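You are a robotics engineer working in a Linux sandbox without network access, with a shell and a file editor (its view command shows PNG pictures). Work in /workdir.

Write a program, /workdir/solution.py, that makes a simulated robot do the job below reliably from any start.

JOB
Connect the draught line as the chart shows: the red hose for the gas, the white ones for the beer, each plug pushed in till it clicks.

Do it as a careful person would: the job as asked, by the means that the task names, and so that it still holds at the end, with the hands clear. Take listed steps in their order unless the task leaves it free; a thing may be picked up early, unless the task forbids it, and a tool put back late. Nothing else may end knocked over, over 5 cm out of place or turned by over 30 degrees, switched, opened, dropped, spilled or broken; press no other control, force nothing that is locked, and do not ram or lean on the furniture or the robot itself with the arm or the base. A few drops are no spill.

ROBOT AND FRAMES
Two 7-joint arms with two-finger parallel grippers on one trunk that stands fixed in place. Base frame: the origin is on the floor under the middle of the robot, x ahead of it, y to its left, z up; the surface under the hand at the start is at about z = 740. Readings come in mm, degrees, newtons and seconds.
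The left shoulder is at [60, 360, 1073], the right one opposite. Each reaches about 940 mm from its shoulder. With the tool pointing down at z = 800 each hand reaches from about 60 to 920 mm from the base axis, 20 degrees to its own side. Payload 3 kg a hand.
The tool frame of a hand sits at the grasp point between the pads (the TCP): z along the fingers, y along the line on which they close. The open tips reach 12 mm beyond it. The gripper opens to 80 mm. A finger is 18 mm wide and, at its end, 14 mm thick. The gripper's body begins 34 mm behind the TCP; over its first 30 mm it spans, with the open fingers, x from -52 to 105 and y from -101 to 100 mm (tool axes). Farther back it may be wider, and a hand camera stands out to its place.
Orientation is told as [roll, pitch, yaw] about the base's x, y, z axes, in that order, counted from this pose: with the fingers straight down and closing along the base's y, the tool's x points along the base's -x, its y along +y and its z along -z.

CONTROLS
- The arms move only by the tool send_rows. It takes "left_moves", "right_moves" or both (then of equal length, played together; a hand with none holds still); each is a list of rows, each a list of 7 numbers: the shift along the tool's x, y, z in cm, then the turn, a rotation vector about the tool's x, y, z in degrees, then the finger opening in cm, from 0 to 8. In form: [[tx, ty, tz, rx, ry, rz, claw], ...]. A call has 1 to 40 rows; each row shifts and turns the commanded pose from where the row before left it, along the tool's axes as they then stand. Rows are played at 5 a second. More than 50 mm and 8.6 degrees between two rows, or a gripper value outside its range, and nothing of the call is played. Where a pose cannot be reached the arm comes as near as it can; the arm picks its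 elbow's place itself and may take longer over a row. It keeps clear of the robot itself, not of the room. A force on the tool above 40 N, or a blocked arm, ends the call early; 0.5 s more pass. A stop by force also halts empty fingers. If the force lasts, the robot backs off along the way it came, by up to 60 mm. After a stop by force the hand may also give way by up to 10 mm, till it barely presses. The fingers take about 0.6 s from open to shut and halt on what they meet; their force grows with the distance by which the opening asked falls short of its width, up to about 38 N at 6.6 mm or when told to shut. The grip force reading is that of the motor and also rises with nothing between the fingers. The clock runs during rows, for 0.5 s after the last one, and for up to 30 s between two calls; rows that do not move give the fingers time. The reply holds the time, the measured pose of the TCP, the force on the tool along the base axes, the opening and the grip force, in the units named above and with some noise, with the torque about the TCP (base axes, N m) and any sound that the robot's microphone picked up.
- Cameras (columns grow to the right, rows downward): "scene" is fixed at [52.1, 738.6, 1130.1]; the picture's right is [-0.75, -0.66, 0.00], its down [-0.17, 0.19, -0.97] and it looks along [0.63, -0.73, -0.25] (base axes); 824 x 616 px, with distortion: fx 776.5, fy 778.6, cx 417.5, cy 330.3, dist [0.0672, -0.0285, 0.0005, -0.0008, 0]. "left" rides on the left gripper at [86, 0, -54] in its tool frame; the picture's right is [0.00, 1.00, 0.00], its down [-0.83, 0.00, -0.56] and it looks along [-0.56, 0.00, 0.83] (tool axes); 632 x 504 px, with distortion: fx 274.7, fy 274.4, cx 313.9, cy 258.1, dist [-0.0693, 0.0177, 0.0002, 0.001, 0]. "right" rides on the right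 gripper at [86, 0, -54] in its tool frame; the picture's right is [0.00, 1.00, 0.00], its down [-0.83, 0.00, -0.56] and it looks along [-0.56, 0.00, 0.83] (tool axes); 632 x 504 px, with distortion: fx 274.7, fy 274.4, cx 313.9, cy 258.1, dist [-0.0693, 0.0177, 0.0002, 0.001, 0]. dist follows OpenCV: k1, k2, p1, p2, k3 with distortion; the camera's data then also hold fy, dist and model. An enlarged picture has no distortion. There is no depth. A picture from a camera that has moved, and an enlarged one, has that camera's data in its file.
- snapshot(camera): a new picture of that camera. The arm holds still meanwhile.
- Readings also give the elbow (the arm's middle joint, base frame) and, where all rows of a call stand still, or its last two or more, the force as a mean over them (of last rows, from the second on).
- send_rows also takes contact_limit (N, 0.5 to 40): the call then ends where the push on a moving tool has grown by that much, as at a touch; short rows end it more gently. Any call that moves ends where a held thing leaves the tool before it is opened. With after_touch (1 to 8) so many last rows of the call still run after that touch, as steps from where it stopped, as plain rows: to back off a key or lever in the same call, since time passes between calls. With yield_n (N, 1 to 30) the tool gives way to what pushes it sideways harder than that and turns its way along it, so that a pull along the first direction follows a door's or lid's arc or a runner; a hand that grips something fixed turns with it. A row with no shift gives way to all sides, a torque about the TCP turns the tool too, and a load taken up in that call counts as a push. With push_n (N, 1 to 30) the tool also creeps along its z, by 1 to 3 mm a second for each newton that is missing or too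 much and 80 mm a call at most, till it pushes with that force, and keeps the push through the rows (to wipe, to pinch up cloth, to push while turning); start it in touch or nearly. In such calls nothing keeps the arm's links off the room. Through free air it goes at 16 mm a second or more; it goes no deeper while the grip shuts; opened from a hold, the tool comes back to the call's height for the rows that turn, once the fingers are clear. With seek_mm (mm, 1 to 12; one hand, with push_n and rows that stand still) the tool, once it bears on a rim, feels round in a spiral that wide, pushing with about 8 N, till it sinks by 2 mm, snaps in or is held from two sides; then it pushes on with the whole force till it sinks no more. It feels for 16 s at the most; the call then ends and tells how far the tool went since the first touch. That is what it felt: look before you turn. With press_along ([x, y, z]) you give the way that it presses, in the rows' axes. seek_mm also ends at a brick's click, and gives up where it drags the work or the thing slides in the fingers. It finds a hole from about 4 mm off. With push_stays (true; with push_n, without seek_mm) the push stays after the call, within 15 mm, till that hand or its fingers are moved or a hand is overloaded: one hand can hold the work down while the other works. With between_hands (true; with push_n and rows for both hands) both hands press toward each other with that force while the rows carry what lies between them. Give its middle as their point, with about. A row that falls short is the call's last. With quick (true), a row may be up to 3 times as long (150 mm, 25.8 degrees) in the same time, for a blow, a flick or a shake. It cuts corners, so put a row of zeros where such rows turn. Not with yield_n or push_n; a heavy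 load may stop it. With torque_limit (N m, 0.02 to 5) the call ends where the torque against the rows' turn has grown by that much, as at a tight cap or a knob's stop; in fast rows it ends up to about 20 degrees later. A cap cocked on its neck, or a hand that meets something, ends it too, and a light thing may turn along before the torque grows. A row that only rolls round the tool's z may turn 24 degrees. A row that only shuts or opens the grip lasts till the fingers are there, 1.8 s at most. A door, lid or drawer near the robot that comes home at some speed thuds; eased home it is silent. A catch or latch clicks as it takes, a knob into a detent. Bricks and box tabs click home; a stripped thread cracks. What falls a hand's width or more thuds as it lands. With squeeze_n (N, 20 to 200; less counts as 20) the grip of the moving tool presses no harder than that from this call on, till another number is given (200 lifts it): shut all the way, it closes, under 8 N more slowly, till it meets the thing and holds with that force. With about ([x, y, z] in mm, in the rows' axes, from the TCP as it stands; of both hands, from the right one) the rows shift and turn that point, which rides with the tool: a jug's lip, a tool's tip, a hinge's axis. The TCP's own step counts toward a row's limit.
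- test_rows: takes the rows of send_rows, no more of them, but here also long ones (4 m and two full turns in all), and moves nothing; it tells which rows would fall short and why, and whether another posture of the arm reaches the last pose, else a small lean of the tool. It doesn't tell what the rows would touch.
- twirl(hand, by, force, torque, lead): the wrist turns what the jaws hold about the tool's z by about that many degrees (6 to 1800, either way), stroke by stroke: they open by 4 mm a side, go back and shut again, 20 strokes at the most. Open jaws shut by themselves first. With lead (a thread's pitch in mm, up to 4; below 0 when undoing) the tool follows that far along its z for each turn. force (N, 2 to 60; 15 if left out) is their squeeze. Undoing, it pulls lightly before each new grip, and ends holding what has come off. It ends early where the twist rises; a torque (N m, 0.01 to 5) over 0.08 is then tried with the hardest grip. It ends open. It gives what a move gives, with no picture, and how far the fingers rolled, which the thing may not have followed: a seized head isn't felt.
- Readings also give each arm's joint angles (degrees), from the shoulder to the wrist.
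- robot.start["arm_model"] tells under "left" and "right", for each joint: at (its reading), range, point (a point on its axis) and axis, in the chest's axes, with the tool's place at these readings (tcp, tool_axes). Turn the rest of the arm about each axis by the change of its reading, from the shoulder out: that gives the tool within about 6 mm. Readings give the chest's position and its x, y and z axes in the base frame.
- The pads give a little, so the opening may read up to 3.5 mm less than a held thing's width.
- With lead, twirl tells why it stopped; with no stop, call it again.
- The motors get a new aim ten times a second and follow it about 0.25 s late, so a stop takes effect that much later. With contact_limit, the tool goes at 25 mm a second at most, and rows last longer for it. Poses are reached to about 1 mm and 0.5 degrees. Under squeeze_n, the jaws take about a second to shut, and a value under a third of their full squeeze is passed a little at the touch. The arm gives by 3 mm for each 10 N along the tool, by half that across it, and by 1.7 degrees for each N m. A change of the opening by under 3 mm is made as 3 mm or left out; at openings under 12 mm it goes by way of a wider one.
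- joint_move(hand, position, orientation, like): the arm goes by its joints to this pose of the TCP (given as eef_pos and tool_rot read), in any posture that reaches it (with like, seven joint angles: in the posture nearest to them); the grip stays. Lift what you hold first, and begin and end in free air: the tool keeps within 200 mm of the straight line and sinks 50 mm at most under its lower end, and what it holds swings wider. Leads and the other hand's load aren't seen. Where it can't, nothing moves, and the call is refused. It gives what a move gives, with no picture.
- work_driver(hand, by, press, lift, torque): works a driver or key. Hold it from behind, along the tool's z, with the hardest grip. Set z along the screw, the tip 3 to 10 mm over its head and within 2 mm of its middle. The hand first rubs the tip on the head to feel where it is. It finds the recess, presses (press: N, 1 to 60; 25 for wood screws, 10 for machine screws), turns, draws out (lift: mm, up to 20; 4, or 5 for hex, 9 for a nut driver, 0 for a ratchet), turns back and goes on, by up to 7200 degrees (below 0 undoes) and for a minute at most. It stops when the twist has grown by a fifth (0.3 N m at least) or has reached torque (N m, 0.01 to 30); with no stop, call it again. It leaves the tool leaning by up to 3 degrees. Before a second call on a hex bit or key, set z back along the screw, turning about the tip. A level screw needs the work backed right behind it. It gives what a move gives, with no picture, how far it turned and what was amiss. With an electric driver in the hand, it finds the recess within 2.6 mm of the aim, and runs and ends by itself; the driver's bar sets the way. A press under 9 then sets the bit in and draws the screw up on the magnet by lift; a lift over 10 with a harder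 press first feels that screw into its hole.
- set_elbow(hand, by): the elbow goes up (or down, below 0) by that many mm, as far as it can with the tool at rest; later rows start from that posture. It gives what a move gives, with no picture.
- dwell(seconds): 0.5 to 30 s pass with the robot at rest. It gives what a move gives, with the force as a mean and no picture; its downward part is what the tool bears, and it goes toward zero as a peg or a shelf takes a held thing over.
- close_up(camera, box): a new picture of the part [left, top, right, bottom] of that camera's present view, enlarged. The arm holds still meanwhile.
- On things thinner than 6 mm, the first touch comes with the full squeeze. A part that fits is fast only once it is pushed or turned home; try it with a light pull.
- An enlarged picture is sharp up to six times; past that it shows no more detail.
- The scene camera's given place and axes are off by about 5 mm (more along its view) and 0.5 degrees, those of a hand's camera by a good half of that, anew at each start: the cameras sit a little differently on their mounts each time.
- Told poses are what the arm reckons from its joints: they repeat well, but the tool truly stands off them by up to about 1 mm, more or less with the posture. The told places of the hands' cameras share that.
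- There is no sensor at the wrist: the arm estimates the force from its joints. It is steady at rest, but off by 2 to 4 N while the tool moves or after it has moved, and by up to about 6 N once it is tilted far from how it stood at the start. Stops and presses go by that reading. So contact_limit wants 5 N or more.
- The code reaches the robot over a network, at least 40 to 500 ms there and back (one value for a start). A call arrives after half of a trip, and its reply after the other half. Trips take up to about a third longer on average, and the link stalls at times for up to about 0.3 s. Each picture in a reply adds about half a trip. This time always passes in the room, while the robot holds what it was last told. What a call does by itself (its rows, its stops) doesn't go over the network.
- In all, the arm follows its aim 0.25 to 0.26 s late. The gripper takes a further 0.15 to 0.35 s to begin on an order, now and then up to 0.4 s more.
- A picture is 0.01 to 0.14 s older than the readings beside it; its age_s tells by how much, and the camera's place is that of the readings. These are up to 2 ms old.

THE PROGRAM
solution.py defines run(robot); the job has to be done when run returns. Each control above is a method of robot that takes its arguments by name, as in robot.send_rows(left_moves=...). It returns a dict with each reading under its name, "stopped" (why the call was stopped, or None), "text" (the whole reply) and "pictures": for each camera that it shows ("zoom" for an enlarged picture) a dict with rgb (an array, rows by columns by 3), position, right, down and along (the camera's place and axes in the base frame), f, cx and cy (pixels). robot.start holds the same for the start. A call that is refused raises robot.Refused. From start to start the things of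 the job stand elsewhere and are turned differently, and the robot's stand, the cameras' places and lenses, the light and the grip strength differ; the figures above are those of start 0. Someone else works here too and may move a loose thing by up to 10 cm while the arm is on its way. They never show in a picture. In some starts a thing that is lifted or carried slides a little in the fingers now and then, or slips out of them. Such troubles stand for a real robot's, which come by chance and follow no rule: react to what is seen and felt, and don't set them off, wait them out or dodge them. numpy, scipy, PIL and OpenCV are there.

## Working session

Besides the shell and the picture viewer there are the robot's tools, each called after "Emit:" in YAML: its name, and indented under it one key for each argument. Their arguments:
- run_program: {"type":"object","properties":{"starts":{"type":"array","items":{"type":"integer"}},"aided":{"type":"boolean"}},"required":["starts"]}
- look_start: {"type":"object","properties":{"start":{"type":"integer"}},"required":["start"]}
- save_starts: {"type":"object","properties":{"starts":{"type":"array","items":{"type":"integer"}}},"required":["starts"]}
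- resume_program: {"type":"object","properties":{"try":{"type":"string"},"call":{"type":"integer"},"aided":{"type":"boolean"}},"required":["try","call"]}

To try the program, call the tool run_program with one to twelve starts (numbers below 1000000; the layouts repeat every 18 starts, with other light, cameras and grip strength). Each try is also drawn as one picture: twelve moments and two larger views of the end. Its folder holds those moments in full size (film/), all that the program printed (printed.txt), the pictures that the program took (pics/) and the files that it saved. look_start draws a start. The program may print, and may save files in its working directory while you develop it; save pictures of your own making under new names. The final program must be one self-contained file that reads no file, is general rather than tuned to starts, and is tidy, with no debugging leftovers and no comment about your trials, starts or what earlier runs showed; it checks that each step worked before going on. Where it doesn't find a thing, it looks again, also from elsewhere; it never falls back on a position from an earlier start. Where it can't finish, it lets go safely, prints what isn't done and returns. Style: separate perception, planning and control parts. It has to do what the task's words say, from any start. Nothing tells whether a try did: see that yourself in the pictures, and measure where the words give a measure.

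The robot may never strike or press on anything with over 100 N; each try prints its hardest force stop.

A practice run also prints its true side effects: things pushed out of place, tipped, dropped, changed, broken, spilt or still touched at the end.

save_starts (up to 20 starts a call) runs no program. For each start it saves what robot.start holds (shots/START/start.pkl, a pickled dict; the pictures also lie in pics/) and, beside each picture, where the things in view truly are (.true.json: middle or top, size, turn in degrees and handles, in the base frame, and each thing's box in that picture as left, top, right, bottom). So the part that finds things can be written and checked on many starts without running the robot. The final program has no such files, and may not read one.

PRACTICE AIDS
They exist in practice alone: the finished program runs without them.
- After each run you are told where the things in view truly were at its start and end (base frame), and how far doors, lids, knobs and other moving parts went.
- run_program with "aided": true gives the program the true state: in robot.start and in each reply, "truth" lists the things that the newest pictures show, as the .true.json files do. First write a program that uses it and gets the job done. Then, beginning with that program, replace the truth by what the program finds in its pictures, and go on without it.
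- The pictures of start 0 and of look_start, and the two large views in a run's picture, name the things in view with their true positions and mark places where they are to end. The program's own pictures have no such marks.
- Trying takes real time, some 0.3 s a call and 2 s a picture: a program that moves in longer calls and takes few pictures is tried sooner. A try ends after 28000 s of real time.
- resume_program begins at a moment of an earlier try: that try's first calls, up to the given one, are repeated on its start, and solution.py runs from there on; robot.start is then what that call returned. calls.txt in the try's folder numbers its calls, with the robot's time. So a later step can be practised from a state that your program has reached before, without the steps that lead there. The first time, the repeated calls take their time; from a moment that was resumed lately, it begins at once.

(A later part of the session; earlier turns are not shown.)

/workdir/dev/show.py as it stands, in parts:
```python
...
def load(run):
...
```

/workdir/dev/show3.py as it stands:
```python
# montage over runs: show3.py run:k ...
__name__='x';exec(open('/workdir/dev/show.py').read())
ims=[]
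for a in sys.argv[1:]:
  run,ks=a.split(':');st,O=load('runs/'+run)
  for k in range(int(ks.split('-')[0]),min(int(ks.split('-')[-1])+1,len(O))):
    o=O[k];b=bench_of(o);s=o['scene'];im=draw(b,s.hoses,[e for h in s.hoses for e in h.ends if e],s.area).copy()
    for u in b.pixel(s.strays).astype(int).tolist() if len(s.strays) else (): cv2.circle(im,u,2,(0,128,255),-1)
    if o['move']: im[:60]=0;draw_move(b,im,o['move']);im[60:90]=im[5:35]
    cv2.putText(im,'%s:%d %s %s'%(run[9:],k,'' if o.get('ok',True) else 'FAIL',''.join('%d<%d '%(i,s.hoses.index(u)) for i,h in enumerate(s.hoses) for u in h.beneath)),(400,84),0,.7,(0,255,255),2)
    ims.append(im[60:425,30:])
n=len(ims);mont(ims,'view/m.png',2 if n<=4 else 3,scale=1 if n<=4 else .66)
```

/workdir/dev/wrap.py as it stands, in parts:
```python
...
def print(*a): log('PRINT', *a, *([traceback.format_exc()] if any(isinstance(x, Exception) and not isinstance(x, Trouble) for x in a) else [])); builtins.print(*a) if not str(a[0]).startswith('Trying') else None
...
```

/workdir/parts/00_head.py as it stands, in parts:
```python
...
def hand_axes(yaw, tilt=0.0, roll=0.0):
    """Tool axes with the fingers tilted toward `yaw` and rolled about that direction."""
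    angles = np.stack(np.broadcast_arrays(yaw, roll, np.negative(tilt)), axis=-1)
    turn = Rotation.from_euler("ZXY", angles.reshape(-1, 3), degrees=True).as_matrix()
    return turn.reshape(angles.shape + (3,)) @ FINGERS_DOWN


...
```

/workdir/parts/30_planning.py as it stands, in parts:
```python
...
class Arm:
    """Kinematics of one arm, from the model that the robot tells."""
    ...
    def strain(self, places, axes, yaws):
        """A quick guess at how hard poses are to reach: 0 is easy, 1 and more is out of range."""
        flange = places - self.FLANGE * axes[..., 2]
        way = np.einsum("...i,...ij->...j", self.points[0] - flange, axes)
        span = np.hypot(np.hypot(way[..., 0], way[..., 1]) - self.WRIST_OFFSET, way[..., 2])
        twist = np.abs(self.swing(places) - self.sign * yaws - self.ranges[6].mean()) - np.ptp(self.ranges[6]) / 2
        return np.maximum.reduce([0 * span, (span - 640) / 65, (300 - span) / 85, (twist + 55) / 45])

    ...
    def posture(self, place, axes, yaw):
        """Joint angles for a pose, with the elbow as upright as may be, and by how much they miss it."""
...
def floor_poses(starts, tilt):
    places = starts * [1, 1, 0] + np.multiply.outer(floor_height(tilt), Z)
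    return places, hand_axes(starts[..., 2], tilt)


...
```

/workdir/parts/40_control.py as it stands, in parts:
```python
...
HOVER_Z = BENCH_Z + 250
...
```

Emit:
run_program:
  starts: [102,103,104,105,106,107,108,109,110,111,112,113]

```text
start 102: the program ran to its end; ended at 725 s after 317 calls; force stops 1, the hardest at 40 N; side effects: none; picture: runs/043_start102/film.png
truly, at the start (base frame, mm): red hose middle [613.0, 337.0, 744.0]; hose plug middle [614.0, 202.0, 748.0], turned 18.0 degrees; hose plug middle [668.0, 214.0, 748.0], turned 17.0 degrees; white hose middle [567.0, 252.0, 744.0]; hose plug middle [538.0, 136.0, 748.0], turned -19.0 degrees; hose plug middle [590.0, 115.0, 748.0], turned 0.0 degrees; white hose middle [629.0, -99.0, 744.0]; hose plug middle [640.0, 35.0, 748.0], turned -13.0 degrees; hose plug middle [693.0, 19.0, 748.0], turned -13.0 degrees; white hose middle [499.0, -82.0, 744.0]; hose plug middle [476.0, 50.0, 748.0], turned 2.0 degrees; hose plug middle [532.0, 48.0, 748.0], turned 1.0 degrees; notched divider middle [565.0, 445.0, 780.0], turned 0.0 degrees; stubby bottle middle [697.0, 457.0, 824.0], turned -15.0 degrees; thumb nut middle [512.0, 530.0, 747.0], turned -90.0 degrees; locking peg middle [567.0, 546.0, 749.0], turned -90.0 degrees
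truly, at the end (base frame, mm): red hose middle [601.0, 302.0, 771.0]; hose plug middle [729.0, 249.0, 792.0], turned -90.0 degrees; hose plug middle [729.0, 350.0, 792.0], turned -90.0 degrees; white hose middle [621.0, 54.0, 775.0]; hose plug middle [729.0, -76.0, 792.0], turned -96.0 degrees; hose plug middle [729.0, 201.0, 792.0], turned 87.0 degrees; white hose middle [615.0, -98.0, 768.0]; hose plug middle [729.0, 23.0, 792.0], turned 0.0 degrees; hose plug middle [729.0, -220.0, 792.0], turned -2.0 degrees; white hose middle [610.0, -18.0, 768.0]; hose plug middle [729.0, 87.0, 792.0], turned -8.0 degrees; hose plug middle [729.0, -124.0, 792.0], turned -51.0 degrees; notched divider middle [565.0, 445.0, 780.0], turned 0.0 degrees; thumb nut middle [512.0, 530.0, 747.0], turned -90.0 degrees; thumb nut middle [512.0, 585.0, 747.0], turned -90.0 degrees; locking peg middle [567.0, 546.0, 749.0], turned -90.0 degrees
All four lines are connected.
hIIIIhhIIhh!II presses 0 cpu 86

start 103: the program ran to its end; ended at 750 s after 328 calls; force stops 1, the hardest at 45 N; side effects: none; picture: runs/043_start103/film.png
truly, at the start (base frame, mm): red hose middle [653.0, 100.0, 744.0]; hose plug middle [678.0, -33.0, 748.0], turned 25.0 degrees; hose plug middle [730.0, -10.0, 748.0], turned 27.0 degrees; white hose middle [554.0, 217.0, 744.0]; hose plug middle [561.0, 81.0, 748.0], turned 20.0 degrees; hose plug middle [597.0, 95.0, 748.0], turned -12.0 degrees; white hose middle [727.0, -294.0, 744.0]; hose plug middle [704.0, -161.0, 748.0], turned 1.0 degrees; hose plug middle [760.0, -164.0, 748.0], turned 1.0 degrees; white hose middle [555.0, -276.0, 744.0]; hose plug middle [556.0, -142.0, 748.0], turned -8.0 degrees; hose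 plug middle [610.0, -154.0, 748.0], turned -9.0 degrees; notched divider middle [615.0, 345.0, 780.0], turned 0.0 degrees; stubby bottle middle [747.0, 357.0, 824.0], turned -15.0 degrees; stubby bottle middle [747.0, 443.0, 824.0], turned -40.0 degrees; stubby bottle middle [833.0, 357.0, 824.0], turned -65.0 degrees
truly, at the end (base frame, mm): red hose middle [651.0, 201.0, 770.0]; hose plug middle [779.0, 149.0, 792.0], turned -92.0 degrees; hose plug middle [779.0, 250.0, 792.0], turned -90.0 degrees; white hose middle [669.0, -38.0, 775.0]; hose plug middle [779.0, -176.0, 792.0], turned -157.0 degrees; hose plug middle [779.0, 101.0, 792.0], turned 97.0 degrees; white hose middle [664.0, -198.0, 772.0]; hose plug middle [779.0, -77.0, 792.0], turned -77.0 degrees; hose plug middle [779.0, -320.0, 792.0], turned 69.0 degrees; white hose middle [660.0, -118.0, 768.0]; hose plug middle [779.0, -13.0, 792.0], turned -67.0 degrees; hose plug middle [779.0, -224.0, 792.0], turned -33.0 degrees; thumb nut middle [562.0, 485.0, 747.0], turned -90.0 degrees; thumb nut middle [562.0, 430.0, 747.0], turned -90.0 degrees
All four lines are connected.
hIpIrhIIpIIpII presses 0 cpu 88

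start 104: the program ran to its end; ended at 1190 s after 451 calls; force stops 1, the hardest at 40 N; side effects: none; picture: runs/043_start104/film.png
truly, at the start (base frame, mm): red hose middle [696.0, 418.0, 744.0]; hose plug middle [688.0, 302.0, 748.0], turned 15.0 degrees; hose plug middle [743.0, 306.0, 748.0], turned 5.0 degrees; white hose middle [638.0, 315.0, 748.0]; hose plug middle [563.0, 206.0, 748.0], turned -24.0 degrees; hose plug middle [613.0, 181.0, 748.0], turned -7.0 degrees; white hose middle [706.0, 23.0, 748.0]; hose plug middle [660.0, 148.0, 748.0], turned 27.0 degrees; hose plug middle [715.0, 156.0, 748.0], turned 127.0 degrees; white hose middle [643.0, -144.0, 744.0]; hose plug middle [636.0, -10.0, 748.0], turned -5.0 degrees; hose plug middle [691.0, -19.0, 748.0], turned 12.0 degrees; notched divider middle [615.0, 495.0, 780.0], turned 0.0 degrees; stubby bottle middle [747.0, 507.0, 824.0], turned -15.0 degrees; stubby bottle middle [747.0, 593.0, 824.0], turned -40.0 degrees; thumb nut middle [562.0, 580.0, 747.0], turned -90.0 degrees
truly, at the end (base frame, mm): red hose middle [664.0, 343.0, 770.0]; hose plug middle [779.0, 299.0, 792.0], turned -89.0 degrees; hose plug middle [779.0, 400.0, 792.0], turned -90.0 degrees; white hose middle [668.0, 111.0, 777.0]; hose plug middle [779.0, -26.0, 792.0], turned -92.0 degrees; hose plug middle [779.0, 251.0, 792.0], turned 91.0 degrees; white hose middle [659.0, 33.0, 769.0]; hose plug middle [779.0, 137.0, 792.0], turned -45.0 degrees; hose plug middle [779.0, -74.0, 792.0], turned 66.0 degrees; white hose middle [664.0, -47.0, 771.0]; hose plug middle [779.0, 73.0, 792.0], turned -71.0 degrees; hose plug middle [779.0, -170.0, 792.0], turned 33.0 degrees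; notched divider middle [615.0, 495.0, 780.0], turned 0.0 degrees; thumb nut middle [562.0, 580.0, 747.0], turned -90.0 degrees
All four lines are connected.
hhII!Ihhrh!h!hpIIhIpIII presses 0 cpu 196

start 105: the program ran to its end; ended at 1658 s after 564 calls; force stops 4, the hardest at 44 N; side effects: none; picture: runs/043_start105/film.png
truly, at the start (base frame, mm): red hose middle [647.0, 281.0, 744.0]; hose plug middle [660.0, 148.0, 748.0], turned 20.0 degrees; hose plug middle [713.0, 164.0, 748.0], turned 21.0 degrees; white hose middle [596.0, 352.0, 747.0]; hose plug middle [553.0, 231.0, 748.0], turned 171.0 degrees; hose plug middle [609.0, 225.0, 748.0], turned -14.0 degrees; white hose middle [729.0, -200.0, 744.0]; hose plug middle [702.0, -66.0, 748.0], turned 8.0 degrees; hose plug middle [763.0, -72.0, 748.0], turned 3.0 degrees; white hose middle [615.0, -176.0, 744.0]; hose plug middle [564.0, -52.0, 748.0], turned 14.0 degrees; hose plug middle [620.0, -42.0, 748.0], turned 14.0 degrees; notched divider middle [615.0, 445.0, 780.0], turned 0.0 degrees; stubby bottle middle [747.0, 457.0, 824.0], turned -15.0 degrees; thumb nut middle [562.0, 530.0, 747.0], turned -90.0 degrees; stubby bottle middle [747.0, 543.0, 824.0], turned -40.0 degrees
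truly, at the end (base frame, mm): red hose middle [651.0, 300.0, 770.0]; hose plug middle [779.0, 249.0, 792.0], turned -92.0 degrees; hose plug middle [778.0, 350.0, 792.0], turned -89.0 degrees; white hose middle [661.0, -19.0, 771.0]; hose plug middle [779.0, -124.0, 792.0], turned -101.0 degrees; hose plug middle [779.0, 87.0, 792.0], turned -83.0 degrees; white hose middle [665.0, -98.0, 768.0]; hose plug middle [779.0, 23.0, 792.0], turned 13.0 degrees; hose plug middle [779.0, -220.0, 792.0], turned 37.0 degrees; white hose middle [670.0, 64.0, 774.0]; hose plug middle [779.0, 201.0, 792.0], turned -77.0 degrees; hose plug middle [779.0, -76.0, 792.0], turned 86.0 degrees; notched divider middle [615.0, 445.0, 780.0], turned 0.0 degrees
All four lines are connected.
hhr!IIhhhhhhIIhhIpII!I!I!hI!pII presses 0 cpu 268

start 106: the program ran to its end; ended at 942 s after 378 calls; force stops 5, the hardest at 47 N; side effects: none; picture: runs/043_start106/film.png
truly, at the start (base frame, mm): red hose middle [754.0, 225.0, 744.0]; hose plug middle [701.0, 113.0, 748.0], turned -24.0 degrees; hose plug middle [750.0, 87.0, 748.0], turned -17.0 degrees; white hose middle [607.0, 156.0, 744.0]; hose plug middle [565.0, 28.0, 748.0], turned -3.0 degrees; hose plug middle [621.0, 22.0, 748.0], turned -2.0 degrees; white hose middle [744.0, -126.0, 744.0]; hose plug middle [690.0, -6.0, 748.0], turned 23.0 degrees; hose plug middle [743.0, 10.0, 748.0], turned 24.0 degrees; white hose middle [565.0, -197.0, 744.0]; hose plug middle [577.0, -64.0, 748.0], turned -13.0 degrees; hose plug middle [631.0, -81.0, 748.0], turned -14.0 degrees; notched divider middle [615.0, 395.0, 780.0], turned 0.0 degrees; stubby bottle middle [747.0, 407.0, 824.0], turned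 -15.0 degrees; stubby bottle middle [747.0, 493.0, 824.0], turned -40.0 degrees; thumb nut middle [562.0, 480.0, 747.0], turned -90.0 degrees
truly, at the end (base frame, mm): red hose middle [655.0, 229.0, 769.0]; hose plug middle [779.0, 199.0, 792.0], turned -82.0 degrees; hose plug middle [779.0, 300.0, 792.0], turned -90.0 degrees; white hose middle [669.0, 13.0, 775.0]; hose plug middle [779.0, -126.0, 792.0], turned -108.0 degrees; hose plug middle [779.0, 151.0, 792.0], turned -103.0 degrees; white hose middle [664.0, -145.0, 772.0]; hose plug middle [779.0, -27.0, 792.0], turned -39.0 degrees; hose plug middle [779.0, -270.0, 792.0], turned -56.0 degrees; white hose middle [660.0, -69.0, 767.0]; hose plug middle [779.0, 37.0, 791.0], turned -13.0 degrees; hose plug middle [779.0, -174.0, 792.0], turned -53.0 degrees; thumb nut middle [562.0, 480.0, 747.0], turned -90.0 degrees; thumb nut middle [562.0, 535.0, 747.0], turned -90.0 degrees; notched divider middle [615.0, 395.0, 780.0], turned 0.0 degrees
All four lines are connected.
rhIIpIIrphIIII!pI presses 0 cpu 134

start 107: the program ran to its end; ended at 704 s after 288 calls; force stops 0; side effects: none; picture: runs/043_start107/film.png
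truly, at the start (base frame, mm): red hose middle [586.0, 163.0, 744.0]; hose plug middle [527.0, 43.0, 748.0], turned -11.0 degrees; hose plug middle [582.0, 29.0, 748.0], turned -10.0 degrees; white hose middle [447.0, 218.0, 744.0]; hose plug middle [392.0, 96.0, 748.0], turned -9.0 degrees; hose plug middle [446.0, 84.0, 748.0], turned -9.0 degrees; white hose middle [468.0, -176.0, 746.0]; hose plug middle [524.0, -53.0, 748.0], turned -35.0 degrees; hose plug middle [569.0, -88.0, 748.0], turned -28.0 degrees; white hose middle [413.0, -193.0, 745.0]; hose plug middle [401.0, -58.0, 748.0], turned 0.0 degrees; hose plug middle [446.0, -66.0, 749.0], turned -89.0 degrees; notched divider middle [465.0, 395.0, 780.0], turned 0.0 degrees; stubby bottle middle [597.0, 407.0, 824.0], turned -15.0 degrees; stubby bottle middle [683.0, 407.0, 824.0], turned -65.0 degrees; stubby bottle middle [597.0, 493.0, 824.0], turned -40.0 degrees
truly, at the end (base frame, mm): red hose middle [501.0, 250.0, 770.0]; hose plug middle [629.0, 199.0, 792.0], turned -92.0 degrees; hose plug middle [629.0, 300.0, 792.0], turned -89.0 degrees; white hose middle [519.0, 13.0, 774.0]; hose plug middle [629.0, -126.0, 792.0], turned 7.0 degrees; hose plug middle [629.0, 151.0, 792.0], turned -105.0 degrees; white hose middle [515.0, -147.0, 768.0]; hose plug middle [629.0, -27.0, 792.0], turned -79.0 degrees; hose plug middle [629.0, -270.0, 792.0], turned 77.0 degrees; white hose middle [510.0, -68.0, 769.0]; hose plug middle [629.0, 37.0, 792.0], turned -89.0 degrees; hose plug middle [629.0, -174.0, 792.0], turned -94.0 degrees; notched divider middle [465.0, 395.0, 780.0], turned 0.0 degrees; thumb nut middle [412.0, 480.0, 747.0], turned -90.0 degrees; thumb nut middle [412.0, 535.0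, 747.0], turned -90.0 degrees; locking peg middle [467.0, 496.0, 749.0], turned -90.0 degrees
All four lines are connected.
hIIhIhIIIII presses 0 cpu 103

start 108: the program ran to its end; ended at 677 s after 307 calls; force stops 0; side effects: none; picture: runs/043_start108/film.png
truly, at the start (base frame, mm): red hose middle [642.0, 176.0, 744.0]; hose plug middle [573.0, 66.0, 748.0], turned -22.0 degrees; hose plug middle [622.0, 40.0, 748.0], turned -19.0 degrees; white hose middle [482.0, 223.0, 744.0]; hose plug middle [448.0, 93.0, 748.0], turned 1.0 degrees; hose plug middle [504.0, 90.0, 748.0], turned 1.0 degrees; white hose middle [599.0, -208.0, 744.0]; hose plug middle [579.0, -75.0, 748.0], turned 0.0 degrees; hose plug middle [635.0, -79.0, 748.0], turned 0.0 degrees; white hose middle [491.0, -154.0, 744.0]; hose plug middle [476.0, -20.0, 748.0], turned -2.0 degrees; hose plug middle [532.0, -26.0, 748.0], turned -2.0 degrees; stubby bottle middle [647.0, 407.0, 824.0], turned -15.0 degrees; stubby bottle middle [733.0, 407.0, 824.0], turned -65.0 degrees; stubby bottle middle [647.0, 493.0, 824.0], turned -40.0 degrees; notched divider middle [515.0, 395.0, 780.0], turned 0.0 degrees
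truly, at the end (base frame, mm): red hose middle [552.0, 239.0, 769.0]; hose plug middle [679.0, 199.0, 792.0], turned -94.0 degrees; hose plug middle [679.0, 300.0, 792.0], turned -90.0 degrees; white hose middle [569.0, 13.0, 774.0]; hose plug middle [679.0, -126.0, 792.0], turned -87.0 degrees; hose plug middle [679.0, 151.0, 792.0], turned -115.0 degrees; white hose middle [565.0, -147.0, 768.0]; hose plug middle [679.0, -27.0, 792.0], turned 27.0 degrees; hose plug middle [679.0, -270.0, 792.0], turned -82.0 degrees; white hose middle [560.0, -68.0, 768.0]; hose plug middle [679.0, 37.0, 792.0], turned -57.0 degrees; hose plug middle [679.0, -174.0, 792.0], turned -36.0 degrees; notched divider middle [515.0, 395.0, 780.0], turned 0.0 degrees; thumb nut middle [462.0, 480.0, 747.0], turned -90.0 degrees; thumb nut middle [462.0, 535.0, 747.0], turned -90.0 degrees; locking peg middle [517.0, 496.0, 749.0], turned -90.0 degrees
All four lines are connected.
hIIhIIpI!IIII presses 0 cpu 79

start 109: the program ran to its end; ended at 640 s after 302 calls; force stops 0; side effects: none; picture: runs/043_start109/film.png
truly, at the start (base frame, mm): red hose middle [579.0, 228.0, 744.0]; hose plug middle [540.0, 99.0, 748.0], turned -2.0 degrees; hose plug middle [596.0, 94.0, 748.0], turned -1.0 degrees; white hose middle [449.0, 239.0, 744.0]; hose plug middle [424.0, 115.0, 748.0], turned -8.0 degrees; hose plug middle [480.0, 107.0, 748.0], turned -6.0 degrees; white hose middle [588.0, -121.0, 744.0]; hose plug middle [514.0, -18.0, 748.0], turned 40.0 degrees; hose plug middle [560.0, 14.0, 748.0], turned 43.0 degrees; white hose middle [382.0, -263.0, 744.0]; hose plug middle [429.0, -137.0, 748.0], turned -30.0 degrees; hose plug middle [476.0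, -167.0, 748.0], turned -29.0 degrees; stubby bottle middle [597.0, 357.0, 824.0], turned -15.0 degrees; notched divider middle [465.0, 345.0, 780.0], turned 0.0 degrees; stubby bottle middle [683.0, 357.0, 824.0], turned -65.0 degrees; stubby bottle middle [597.0, 443.0, 824.0], turned -40.0 degrees
truly, at the end (base frame, mm): red hose middle [501.0, 201.0, 770.0]; hose plug middle [629.0, 149.0, 792.0], turned -47.0 degrees; hose plug middle [629.0, 250.0, 792.0], turned -90.0 degrees; white hose middle [518.0, -42.0, 775.0]; hose plug middle [629.0, -176.0, 792.0], turned -111.0 degrees; hose plug middle [629.0, 101.0, 792.0], turned -94.0 degrees; white hose middle [514.0, -191.0, 772.0]; hose plug middle [629.0, -77.0, 792.0], turned 85.0 degrees; hose plug middle [629.0, -320.0, 792.0], turned 32.0 degrees; white hose middle [510.0, -118.0, 768.0]; hose plug middle [629.0, -13.0, 792.0], turned -104.0 degrees; hose plug middle [629.0, -224.0, 792.0], turned 60.0 degrees; thumb nut middle [412.0, 485.0, 747.0], turned -90.0 degrees; thumb nut middle [412.0, 430.0, 747.0], turned -90.0 degrees; notched divider middle [465.0, 345.0, 780.0], turned 0.0 degrees; locking peg middle [467.0, 446.0, 749.0], turned -90.0 degrees
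All four lines are connected.
hIIpII!IIIrII presses 0 cpu 71

start 110: the program ran to its end; ended at 758 s after 336 calls; force stops 0; side effects: none; picture: runs/043_start110/film.png
truly, at the start (base frame, mm): red hose middle [576.0, 358.0, 744.0]; hose plug middle [570.0, 230.0, 748.0], turned 23.0 degrees; hose plug middle [622.0, 250.0, 748.0], turned 20.0 degrees; white hose middle [442.0, 266.0, 744.0]; hose plug middle [447.0, 132.0, 748.0], turned 18.0 degrees; hose plug middle [501.0, 145.0, 748.0], turned 18.0 degrees; white hose middle [513.0, -42.0, 744.0]; hose plug middle [562.0, 84.0, 748.0], turned -28.0 degrees; hose plug middle [610.0, 51.0, 748.0], turned -28.0 degrees; white hose middle [471.0, -85.0, 746.0]; hose plug middle [439.0, 44.0, 748.0], turned 1.0 degrees; hose plug middle [500.0, 47.0, 749.0], turned -23.0 degrees; stubby bottle middle [647.0, 457.0, 824.0], turned -15.0 degrees; notched divider middle [515.0, 445.0, 780.0], turned 0.0 degrees; stubby bottle middle [733.0, 457.0, 824.0], turned -65.0 degrees; stubby bottle middle [647.0, 543.0, 824.0], turned -40.0 degrees
truly, at the end (base frame, mm): red hose middle [561.0, 320.0, 773.0]; hose plug middle [679.0, 249.0, 792.0], turned -93.0 degrees; hose plug middle [679.0, 350.0, 792.0], turned -90.0 degrees; white hose middle [569.0, 63.0, 774.0]; hose plug middle [679.0, -76.0, 792.0], turned -88.0 degrees; hose plug middle [679.0, 201.0, 792.0], turned 110.0 degrees; white hose middle [560.0, -18.0, 769.0]; hose plug middle [679.0, 87.0, 792.0], turned -91.0 degrees; hose plug middle [679.0, -124.0, 792.0], turned -84.0 degrees; white hose middle [565.0, -98.0, 768.0]; hose plug middle [679.0, 23.0, 792.0], turned -59.0 degrees; hose plug middle [679.0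, -220.0, 792.0], turned -82.0 degrees; notched divider middle [515.0, 445.0, 780.0], turned 0.0 degrees; thumb nut middle [462.0, 530.0, 747.0], turned -90.0 degrees; locking peg middle [517.0, 546.0, 749.0], turned -90.0 degrees; stubby bottle middle [647.0, 457.0, 824.0], turned -15.0 degrees
All four lines are connected.
hIIppphIIpIIII presses 0 cpu 126

start 111: the program ran to its end; ended at 810 s after 338 calls; force stops 0; side effects: none; picture: runs/043_start111/film.png
truly, at the start (base frame, mm): red hose middle [577.0, 343.0, 744.0]; hose plug middle [609.0, 213.0, 748.0], turned 30.0 degrees; hose plug middle [659.0, 236.0, 748.0], turned 32.0 degrees; white hose middle [609.0, 254.0, 752.0]; hose plug middle [521.0, 153.0, 748.0], turned -17.0 degrees; hose plug middle [572.0, 128.0, 748.0], turned -30.0 degrees; white hose middle [697.0, -199.0, 744.0]; hose plug middle [662.0, -70.0, 748.0], turned 7.0 degrees; hose plug middle [717.0, -67.0, 748.0], turned 7.0 degrees; white hose middle [561.0, -106.0, 744.0]; hose plug middle [493.0, 10.0, 748.0], turned 22.0 degrees; hose plug middle [547.0, 27.0, 748.0], turned 22.0 degrees; notched divider middle [565.0, 445.0, 780.0], turned 0.0 degrees; stubby bottle middle [697.0, 457.0, 824.0], turned -15.0 degrees; thumb nut middle [512.0, 530.0, 747.0], turned -90.0 degrees; stubby bottle middle [697.0, 543.0, 824.0], turned -40.0 degrees
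truly, at the end (base frame, mm): red hose middle [601.0, 301.0, 770.0]; hose plug middle [729.0, 249.0, 792.0], turned -91.0 degrees; hose plug middle [729.0, 350.0, 792.0], turned -90.0 degrees; white hose middle [617.0, 65.0, 779.0]; hose plug middle [729.0, -76.0, 792.0], turned -92.0 degrees; hose plug middle [729.0, 201.0, 792.0], turned 101.0 degrees; white hose middle [619.0, -110.0, 770.0]; hose plug middle [729.0, 23.0, 792.0], turned 31.0 degrees; hose plug middle [729.0, -220.0, 792.0], turned 20.0 degrees; white hose middle [610.0, -18.0, 771.0]; hose plug middle [729.0, 87.0, 792.0], turned -90.0 degrees; hose plug middle [729.0, -124.0, 792.0], turned -128.0 degrees; notched divider middle [565.0, 445.0, 780.0], turned 0.0 degrees; thumb nut middle [512.0, 530.0, 747.0], turned -90.0 degrees; thumb nut middle [512.0, 585.0, 747.0], turned -90.0 degrees; locking peg middle [567.0, 546.0, 749.0], turned -90.0 degrees
All four lines are connected.
hhIIrhIII!pIIII presses 0 cpu 89

start 112: the program ran to its end; ended at 728 s after 311 calls; force stops 0; side effects: none; picture: runs/043_start112/film.png
truly, at the start (base frame, mm): red hose middle [580.0, 205.0, 744.0]; hose plug middle [598.0, 72.0, 748.0], turned 23.0 degrees; hose plug middle [651.0, 91.0, 748.0], turned 23.0 degrees; white hose middle [484.0, 150.0, 744.0]; hose plug middle [457.0, 18.0, 748.0], turned 4.0 degrees; hose plug middle [513.0, 18.0, 748.0], turned 4.0 degrees; white hose middle [655.0, -266.0, 744.0]; hose plug middle [603.0, -156.0, 748.0], turned 36.0 degrees; hose plug middle [652.0, -128.0, 748.0], turned 38.0 degrees; white hose middle [506.0, -193.0, 744.0]; hose plug middle [447.0, -72.0, 748.0], turned 18.0 degrees; hose plug middle [501.0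, -59.0, 748.0], turned 18.0 degrees; notched divider middle [515.0, 345.0, 780.0], turned 0.0 degrees; stubby bottle middle [647.0, 357.0, 824.0], turned -15.0 degrees; stubby bottle middle [733.0, 357.0, 824.0], turned -65.0 degrees; stubby bottle middle [647.0, 443.0, 824.0], turned -40.0 degrees
truly, at the end (base frame, mm): red hose middle [551.0, 200.0, 770.0]; hose plug middle [679.0, 149.0, 792.0], turned -84.0 degrees; hose plug middle [679.0, 250.0, 792.0], turned -89.0 degrees; white hose middle [569.0, -37.0, 774.0]; hose plug middle [679.0, -176.0, 792.0], turned -78.0 degrees; hose plug middle [679.0, 101.0, 792.0], turned -97.0 degrees; white hose middle [566.0, -187.0, 769.0]; hose plug middle [679.0, -77.0, 792.0], turned -102.0 degrees; hose plug middle [679.0, -320.0, 792.0], turned -133.0 degrees; white hose middle [560.0, -118.0, 769.0]; hose plug middle [680.0, -13.0, 792.0], turned -89.0 degrees; hose plug middle [679.0, -224.0, 792.0], turned 113.0 degrees; notched divider middle [515.0, 345.0, 780.0], turned 0.0 degrees; locking peg middle [517.0, 446.0, 749.0], turned -90.0 degrees; locking peg middle [565.0, 462.0, 749.0], turned -90.0 degrees; stubby bottle middle [647.0, 443.0, 824.0], turned -40.0 degrees
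All four lines are connected.
rhIIpIIphIIII presses 0 cpu 101

start 113: the program ran to its end; ended at 809 s after 326 calls; force stops 2, the hardest at 43 N; side effects: none; picture: runs/043_start113/film.png
truly, at the start (base frame, mm): red hose middle [718.0, 320.0, 744.0]; hose plug middle [655.0, 202.0, 748.0], turned -13.0 degrees; hose plug middle [708.0, 186.0, 748.0], turned -13.0 degrees; white hose middle [557.0, 283.0, 744.0]; hose plug middle [547.0, 149.0, 748.0], turned 11.0 degrees; hose plug middle [603.0, 156.0, 748.0], turned 12.0 degrees; white hose middle [670.0, -151.0, 746.0]; hose plug middle [693.0, -15.0, 749.0], turned -169.0 degrees; hose plug middle [765.0, -53.0, 748.0], turned 137.0 degrees; white hose middle [634.0, -71.0, 744.0]; hose plug middle [564.0, 47.0, 748.0], turned 22.0 degrees; hose plug middle [633.0, 64.0, 748.0], turned 18.0 degrees; notched divider middle [615.0, 495.0, 780.0], turned 0.0 degrees; thumb nut middle [562.0, 580.0, 747.0], turned -90.0 degrees; locking peg middle [617.0, 596.0, 749.0], turned -90.0 degrees; stubby bottle middle [747.0, 507.0, 824.0], turned -15.0 degrees
truly, at the end (base frame, mm): red hose middle [651.0, 351.0, 771.0]; hose plug middle [779.0, 299.0, 792.0], turned -90.0 degrees; hose plug middle [779.0, 400.0, 792.0], turned -89.0 degrees; white hose middle [669.0, 113.0, 774.0]; hose plug middle [779.0, -26.0, 792.0], turned -80.0 degrees; hose plug middle [779.0, 251.0, 792.0], turned -112.0 degrees; white hose middle [665.0, -47.0, 768.0]; hose plug middle [779.0, 73.0, 792.0], turned 89.0 degrees; hose plug middle [779.0, -170.0, 792.0], turned -17.0 degrees; white hose middle [660.0, 32.0, 769.0]; hose plug middle [779.0, 137.0, 792.0], turned -88.0 degrees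; hose plug middle [779.0, -74.0, 792.0], turned -118.0 degrees; notched divider middle [615.0, 495.0, 780.0], turned 0.0 degrees; thumb nut middle [562.0, 580.0, 747.0], turned -90.0 degrees
All four lines are connected.
hIIph!pIIpIIII presses 0 cpu 129
```

```bash
cd /workdir && export OMP_NUM_THREADS=1 && for s in 102 104 105 106 108 109 111 113; do echo == $s; grep -E "PRINT|heard.*(pop|thud)" runs/043_start$s/log.txt | cut -c1-200; done; python3 dev/show3.py 043_start105:0-17
```

```text
== 102
PRINT Trying anew: the hose has caught on something or slipped
PRINT All four lines are connected.
== 104
PRINT Trying anew: the plug does not click
PRINT Trying anew: the hose has caught on something or slipped
PRINT Trying anew: the fingers met something
PRINT All four lines are connected.
== 105
PRINT Trying anew: the hose has caught on something or slipped
PRINT Trying anew: the right hand cannot get there
PRINT Trying anew: the right hand cannot get there
PRINT Trying anew: the right hand cannot get there
PRINT Trying anew: the plug does not click
PRINT All four lines are connected.
== 106
PRINT Trying anew: the fingers met something
PRINT All four lines are connected.
== 108
PRINT Trying anew: the hose has caught on something or slipped
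PRINT All four lines are connected.
== 109
PRINT Trying anew: the hose has caught on something or slipped
PRINT All four lines are connected.
== 111
PRINT Trying anew: the hose has caught on something or slipped
PRINT All four lines are connected.
== 113
PRINT Trying anew: the fingers met something
PRINT All four lines are connected.
```

View /workdir/view/m.png

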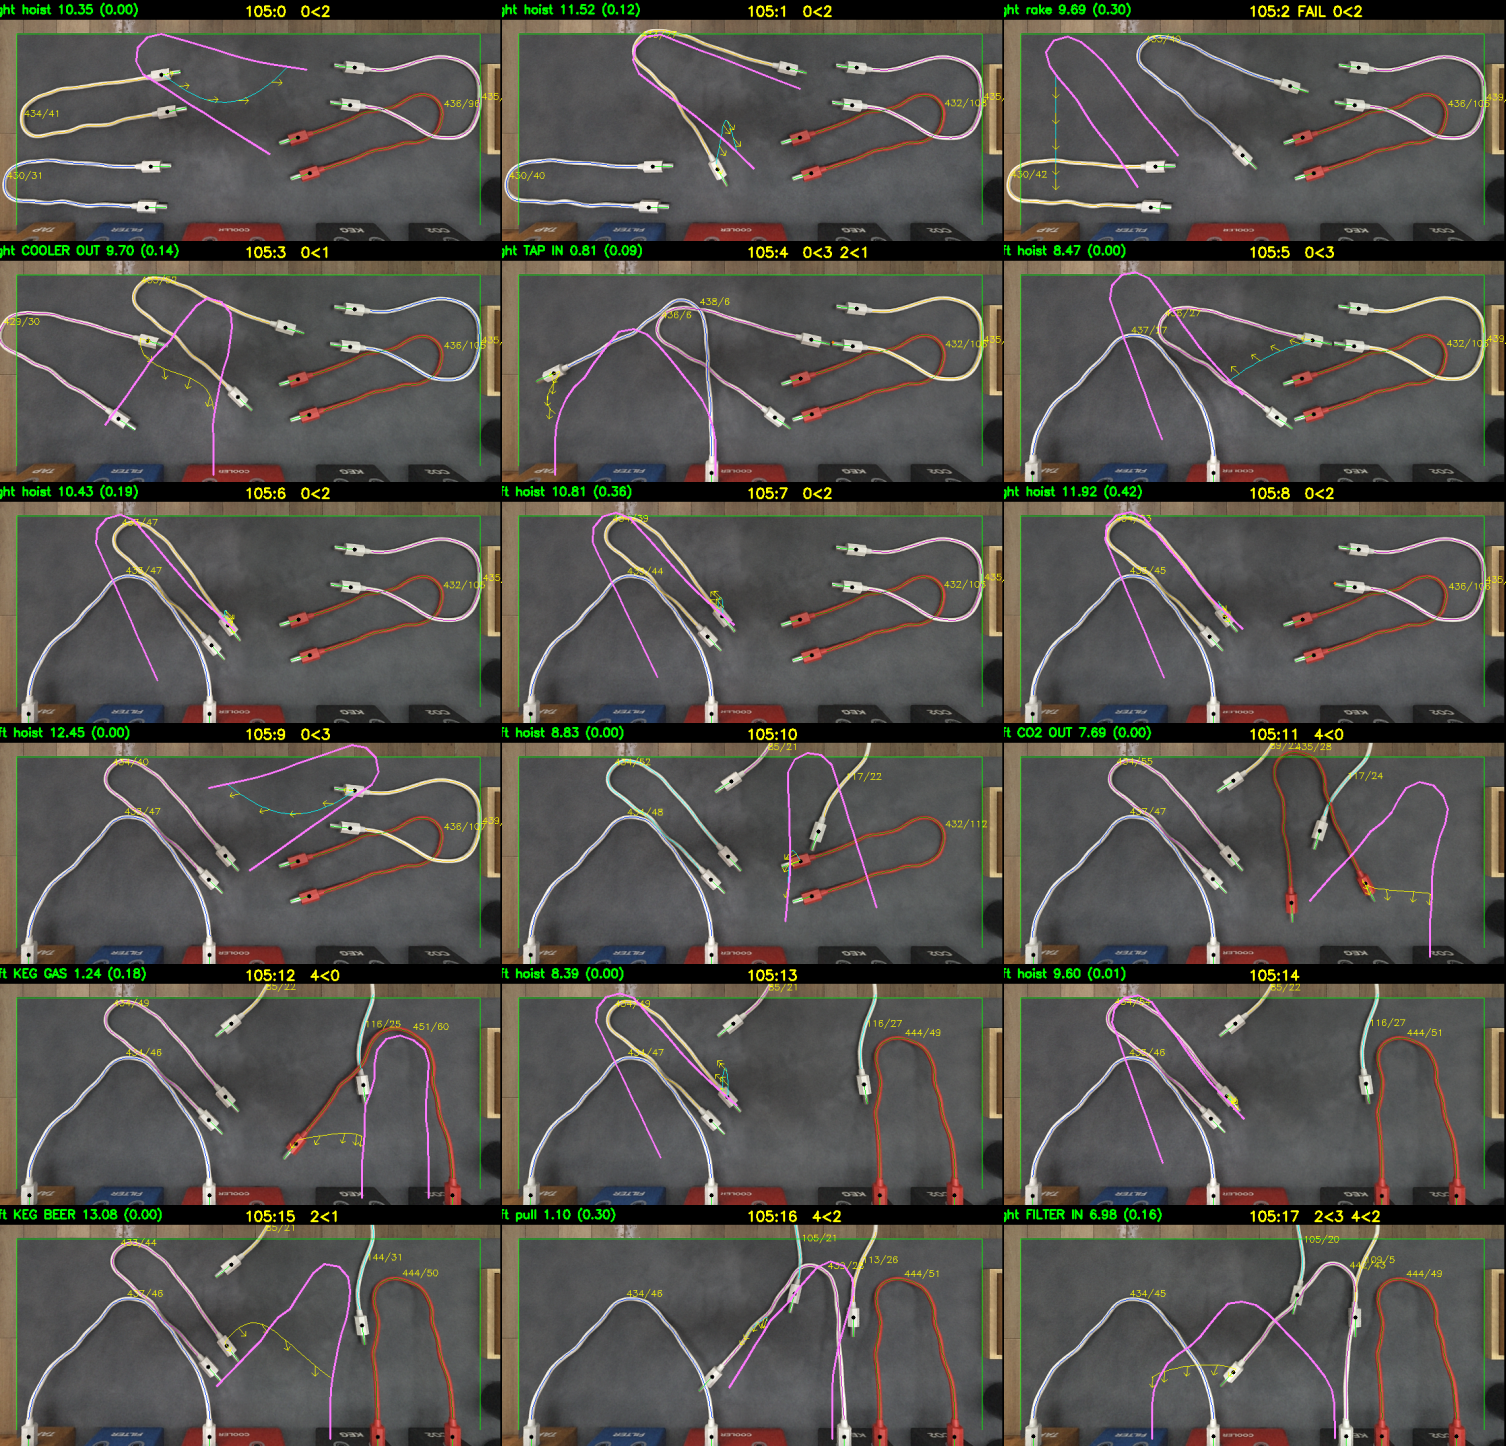

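```bash
cd /workdir && export OMP_NUM_THREADS=1 && python3 dev/show3.py 043_start105:18-26; grep -n -B6 "cannot get there" runs/043_start105/log.txt | cut -c1-220
```

```text
394-   1197.5 r [ 350.2 -480.4 1120.1] [0.1, -0.2, 0.0] F [1.2, -1.3, -0.4] w 79.8 J [-22, -45, 0, 151, 0, 73, -22] stops so far: 2, the hardest at 40 N
395-   1200.7 l [ 652.    64.  1091.2] [0.0, 7.8, 0.1] F [1.4, 3.0, 1.9] w 79.8 J [23, 24, 2, 80, 2, 82, 25] stops so far: 2, the hardest at 40 N
396-SCENE ('CO2 OUT', 'COOLER OUT', 'FILTER IN', 'KEG BEER', 'KEG GAS', 'TAP IN') [('r', ['CO2 OUT', 'KEG GAS'], 444, 49, True, []), ('w', ['COOLER OUT', 'TAP IN'], 437, 29, True, [2]), ('w', ['FILTER IN', 'KEG BEER'], 4
397-MOVE insert white right FILTER OUT link 0 [613.8 228.7   0. ] cost 10.29 1.35 [ 712.1 -124.9    0. ]
398-   1216.3 l [ 349.7  480.6 1120.5] [0.0, -0.2, 0.2] F [2.3, -0.1, 1.5] w 79.8 J [-22, -45, 0, 151, 0, 73, -22] stops so far: 2, the hardest at 40 N
399-   1219.1 r [ 499.8  -99.6 1120.2] [0.0, -0.2, 0.0] F [0.5, -1.8, 1.2] w 79.8 J [29, -8, 1, 120, 0, 67, 30] stops so far: 2, the hardest at 40 N
400:PRINT Trying anew: the right hand cannot get there
401-   1221.8 r [ 350.1 -481.  1120.7] [0.1, -0.3, 0.0] F [0.6, -1.8, -0.1] w 79.8 J [-22, -45, 0, 151, 0, 73, -22] stops so far: 2, the hardest at 40 N
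402-   1225.0 l [ 652.5   64.  1091.2] [0.1, 8.0, 0.2] F [1.0, 0.6, 1.5] w 79.8 J [24, 25, 1, 79, 2, 82, 25] stops so far: 2, the hardest at 40 N
403-SCENE ('CO2 OUT', 'COOLER OUT', 'FILTER IN', 'KEG BEER', 'KEG GAS', 'TAP IN') [('r', ['CO2 OUT', 'KEG GAS'], 444, 49, True, []), ('w', ['COOLER OUT', 'TAP IN'], 434, 30, True, [2]), ('w', ['FILTER IN', 'KEG BEER'], 4
404-MOVE insert white right FILTER OUT link 0 [614.8 228.7   0. ] cost 11.76 2.29 [ 712.1 -124.9    0. ]
405-   1244.4 l [ 349.7  480.  1120.3] [-0.2, -0.1, 0.2] F [1.0, 0.1, 1.5] w 79.8 J [-22, -45, 0, 151, 0, 73, -22] stops so far: 2, the hardest at 40 N
406-   1247.4 r [ 500.   -99.7 1120.2] [0.0, -0.2, 0.0] F [1.1, -4.4, 1.0] w 79.8 J [29, -8, 1, 120, 0, 67, 30] stops so far: 2, the hardest at 40 N
407:PRINT Trying anew: the right hand cannot get there
408-   1250.9 r [ 349.8 -479.7 1120.4] [0.1, -0.2, 0.0] F [1.4, -1.7, 0.2] w 79.8 J [-22, -45, 0, 151, 0, 73, -22] stops so far: 2, the hardest at 40 N
409-   1254.0 l [ 652.3   64.1 1091.5] [-0.1, 8.0, 0.2] F [1.6, 0.7, 2.0] w 79.8 J [24, 24, 1, 79, 3, 82, 25] stops so far: 2, the hardest at 40 N
410-SCENE ('CO2 OUT', 'COOLER OUT', 'FILTER IN', 'KEG BEER', 'KEG GAS', 'TAP IN') [('r', ['CO2 OUT', 'KEG GAS'], 444, 51, True, []), ('w', ['COOLER OUT', 'TAP IN'], 437, 29, True, [2]), ('w', ['FILTER IN', 'KEG BEER'], 4
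411-MOVE insert white right FILTER OUT link 0 [613.8 229.7   0. ] cost 15.33 5.04 [ 712.1 -124.9    0. ]
412-   1272.0 l [ 349.7  479.8 1119.9] [-0.2, -0.2, 0.0] F [1.0, 0.5, 1.4] w 79.8 J [-22, -45, 0, 151, 0, 73, -22] stops so far: 2, the hardest at 40 N
413-   1274.8 r [ 500.1  -99.4 1120.1] [0.0, -0.2, 0.0] F [1.6, -2.7, -1.8] w 79.8 J [28, -8, 2, 120, 0, 67, 30] stops so far: 2, the hardest at 40 N
414:PRINT Trying anew: the right hand cannot get there
```

View /workdir/view/m.png

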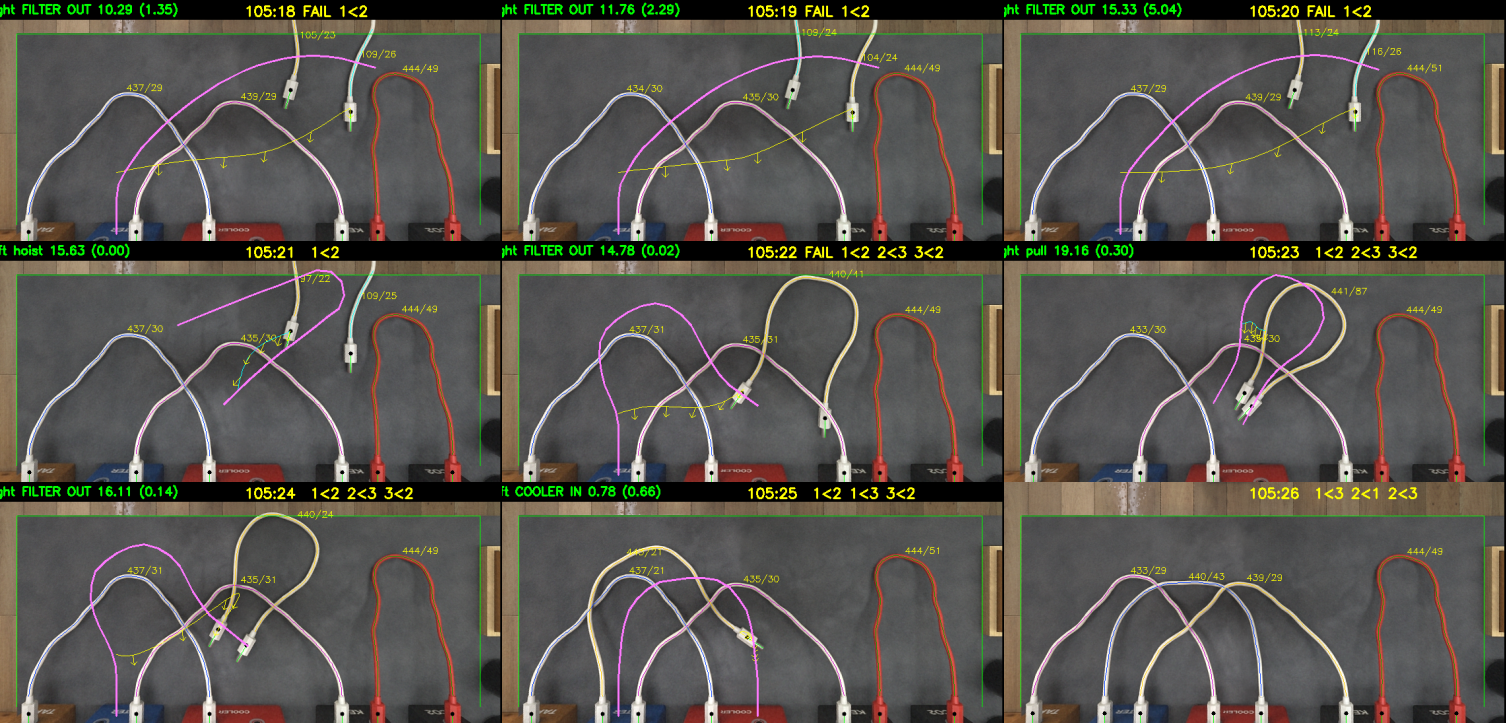

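```bash
cd /workdir && export OMP_NUM_THREADS=1 && cat > dev/t30.py <<'E'
__name__='x';exec(open('/workdir/dev/show.py').read())
import glob
R=[]
for run in sorted(glob.glob('runs/043_*')+glob.glob('runs/033_*')+glob.glob('runs/029_*')):
    try: st,O=load(run)
    except Exception: continue
    arms={s:Arm(st,s) for s in('left','right')}
    for k,o in enumerate(O):
        m=o['move']
        if m:
            g=m.grip;p=np.r_[g.start[:2],HOVER_Z];a=hand_axes(g.start[2]);A=arms[g.side]
            R.append((float(A.strain(p,a,g.start[2])),float(A.strain(*floor_poses(g.start,g.tilt),g.start[2])),A.posture(p,a,g.start[2])[1],run[5:],k,g.kind,o['ok']))
for r in sorted(R)[-16:]: print('%.2f %.2f miss %.1f'%r[:3],*r[3:])
E
python3 dev/t30.py; python3 dev/show3.py 043_start104:0-17
```

```text
0.69 0.69 miss 0.0 029_start74 14 insert True
0.69 0.69 miss 0.0 029_start88 15 insert True
0.70 0.67 miss 0.0 029_start85 11 pull True
0.74 0.74 miss 0.0 043_start106 15 insert True
0.75 0.75 miss 0.0 033_start98 22 insert True
0.76 0.00 miss 0.0 029_start86 18 insert True
0.77 0.77 miss 0.0 033_start95 11 insert True
0.79 0.79 miss 0.0 033_start99 15 hoist True
0.85 0.85 miss 0.0 043_start106 13 insert False
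0.86 0.86 miss 0.0 029_start88 13 insert False
0.90 0.90 miss 0.0 033_start101 10 insert True
0.93 0.93 miss 0.0 043_start113 10 insert True
1.12 0.13 miss 0.0 029_start82 18 insert True
1.40 0.66 miss 9.2 043_start105 18 insert False
1.41 0.67 miss 9.8 043_start105 19 insert False
1.41 0.67 miss 9.8 043_start105 20 insert False
```

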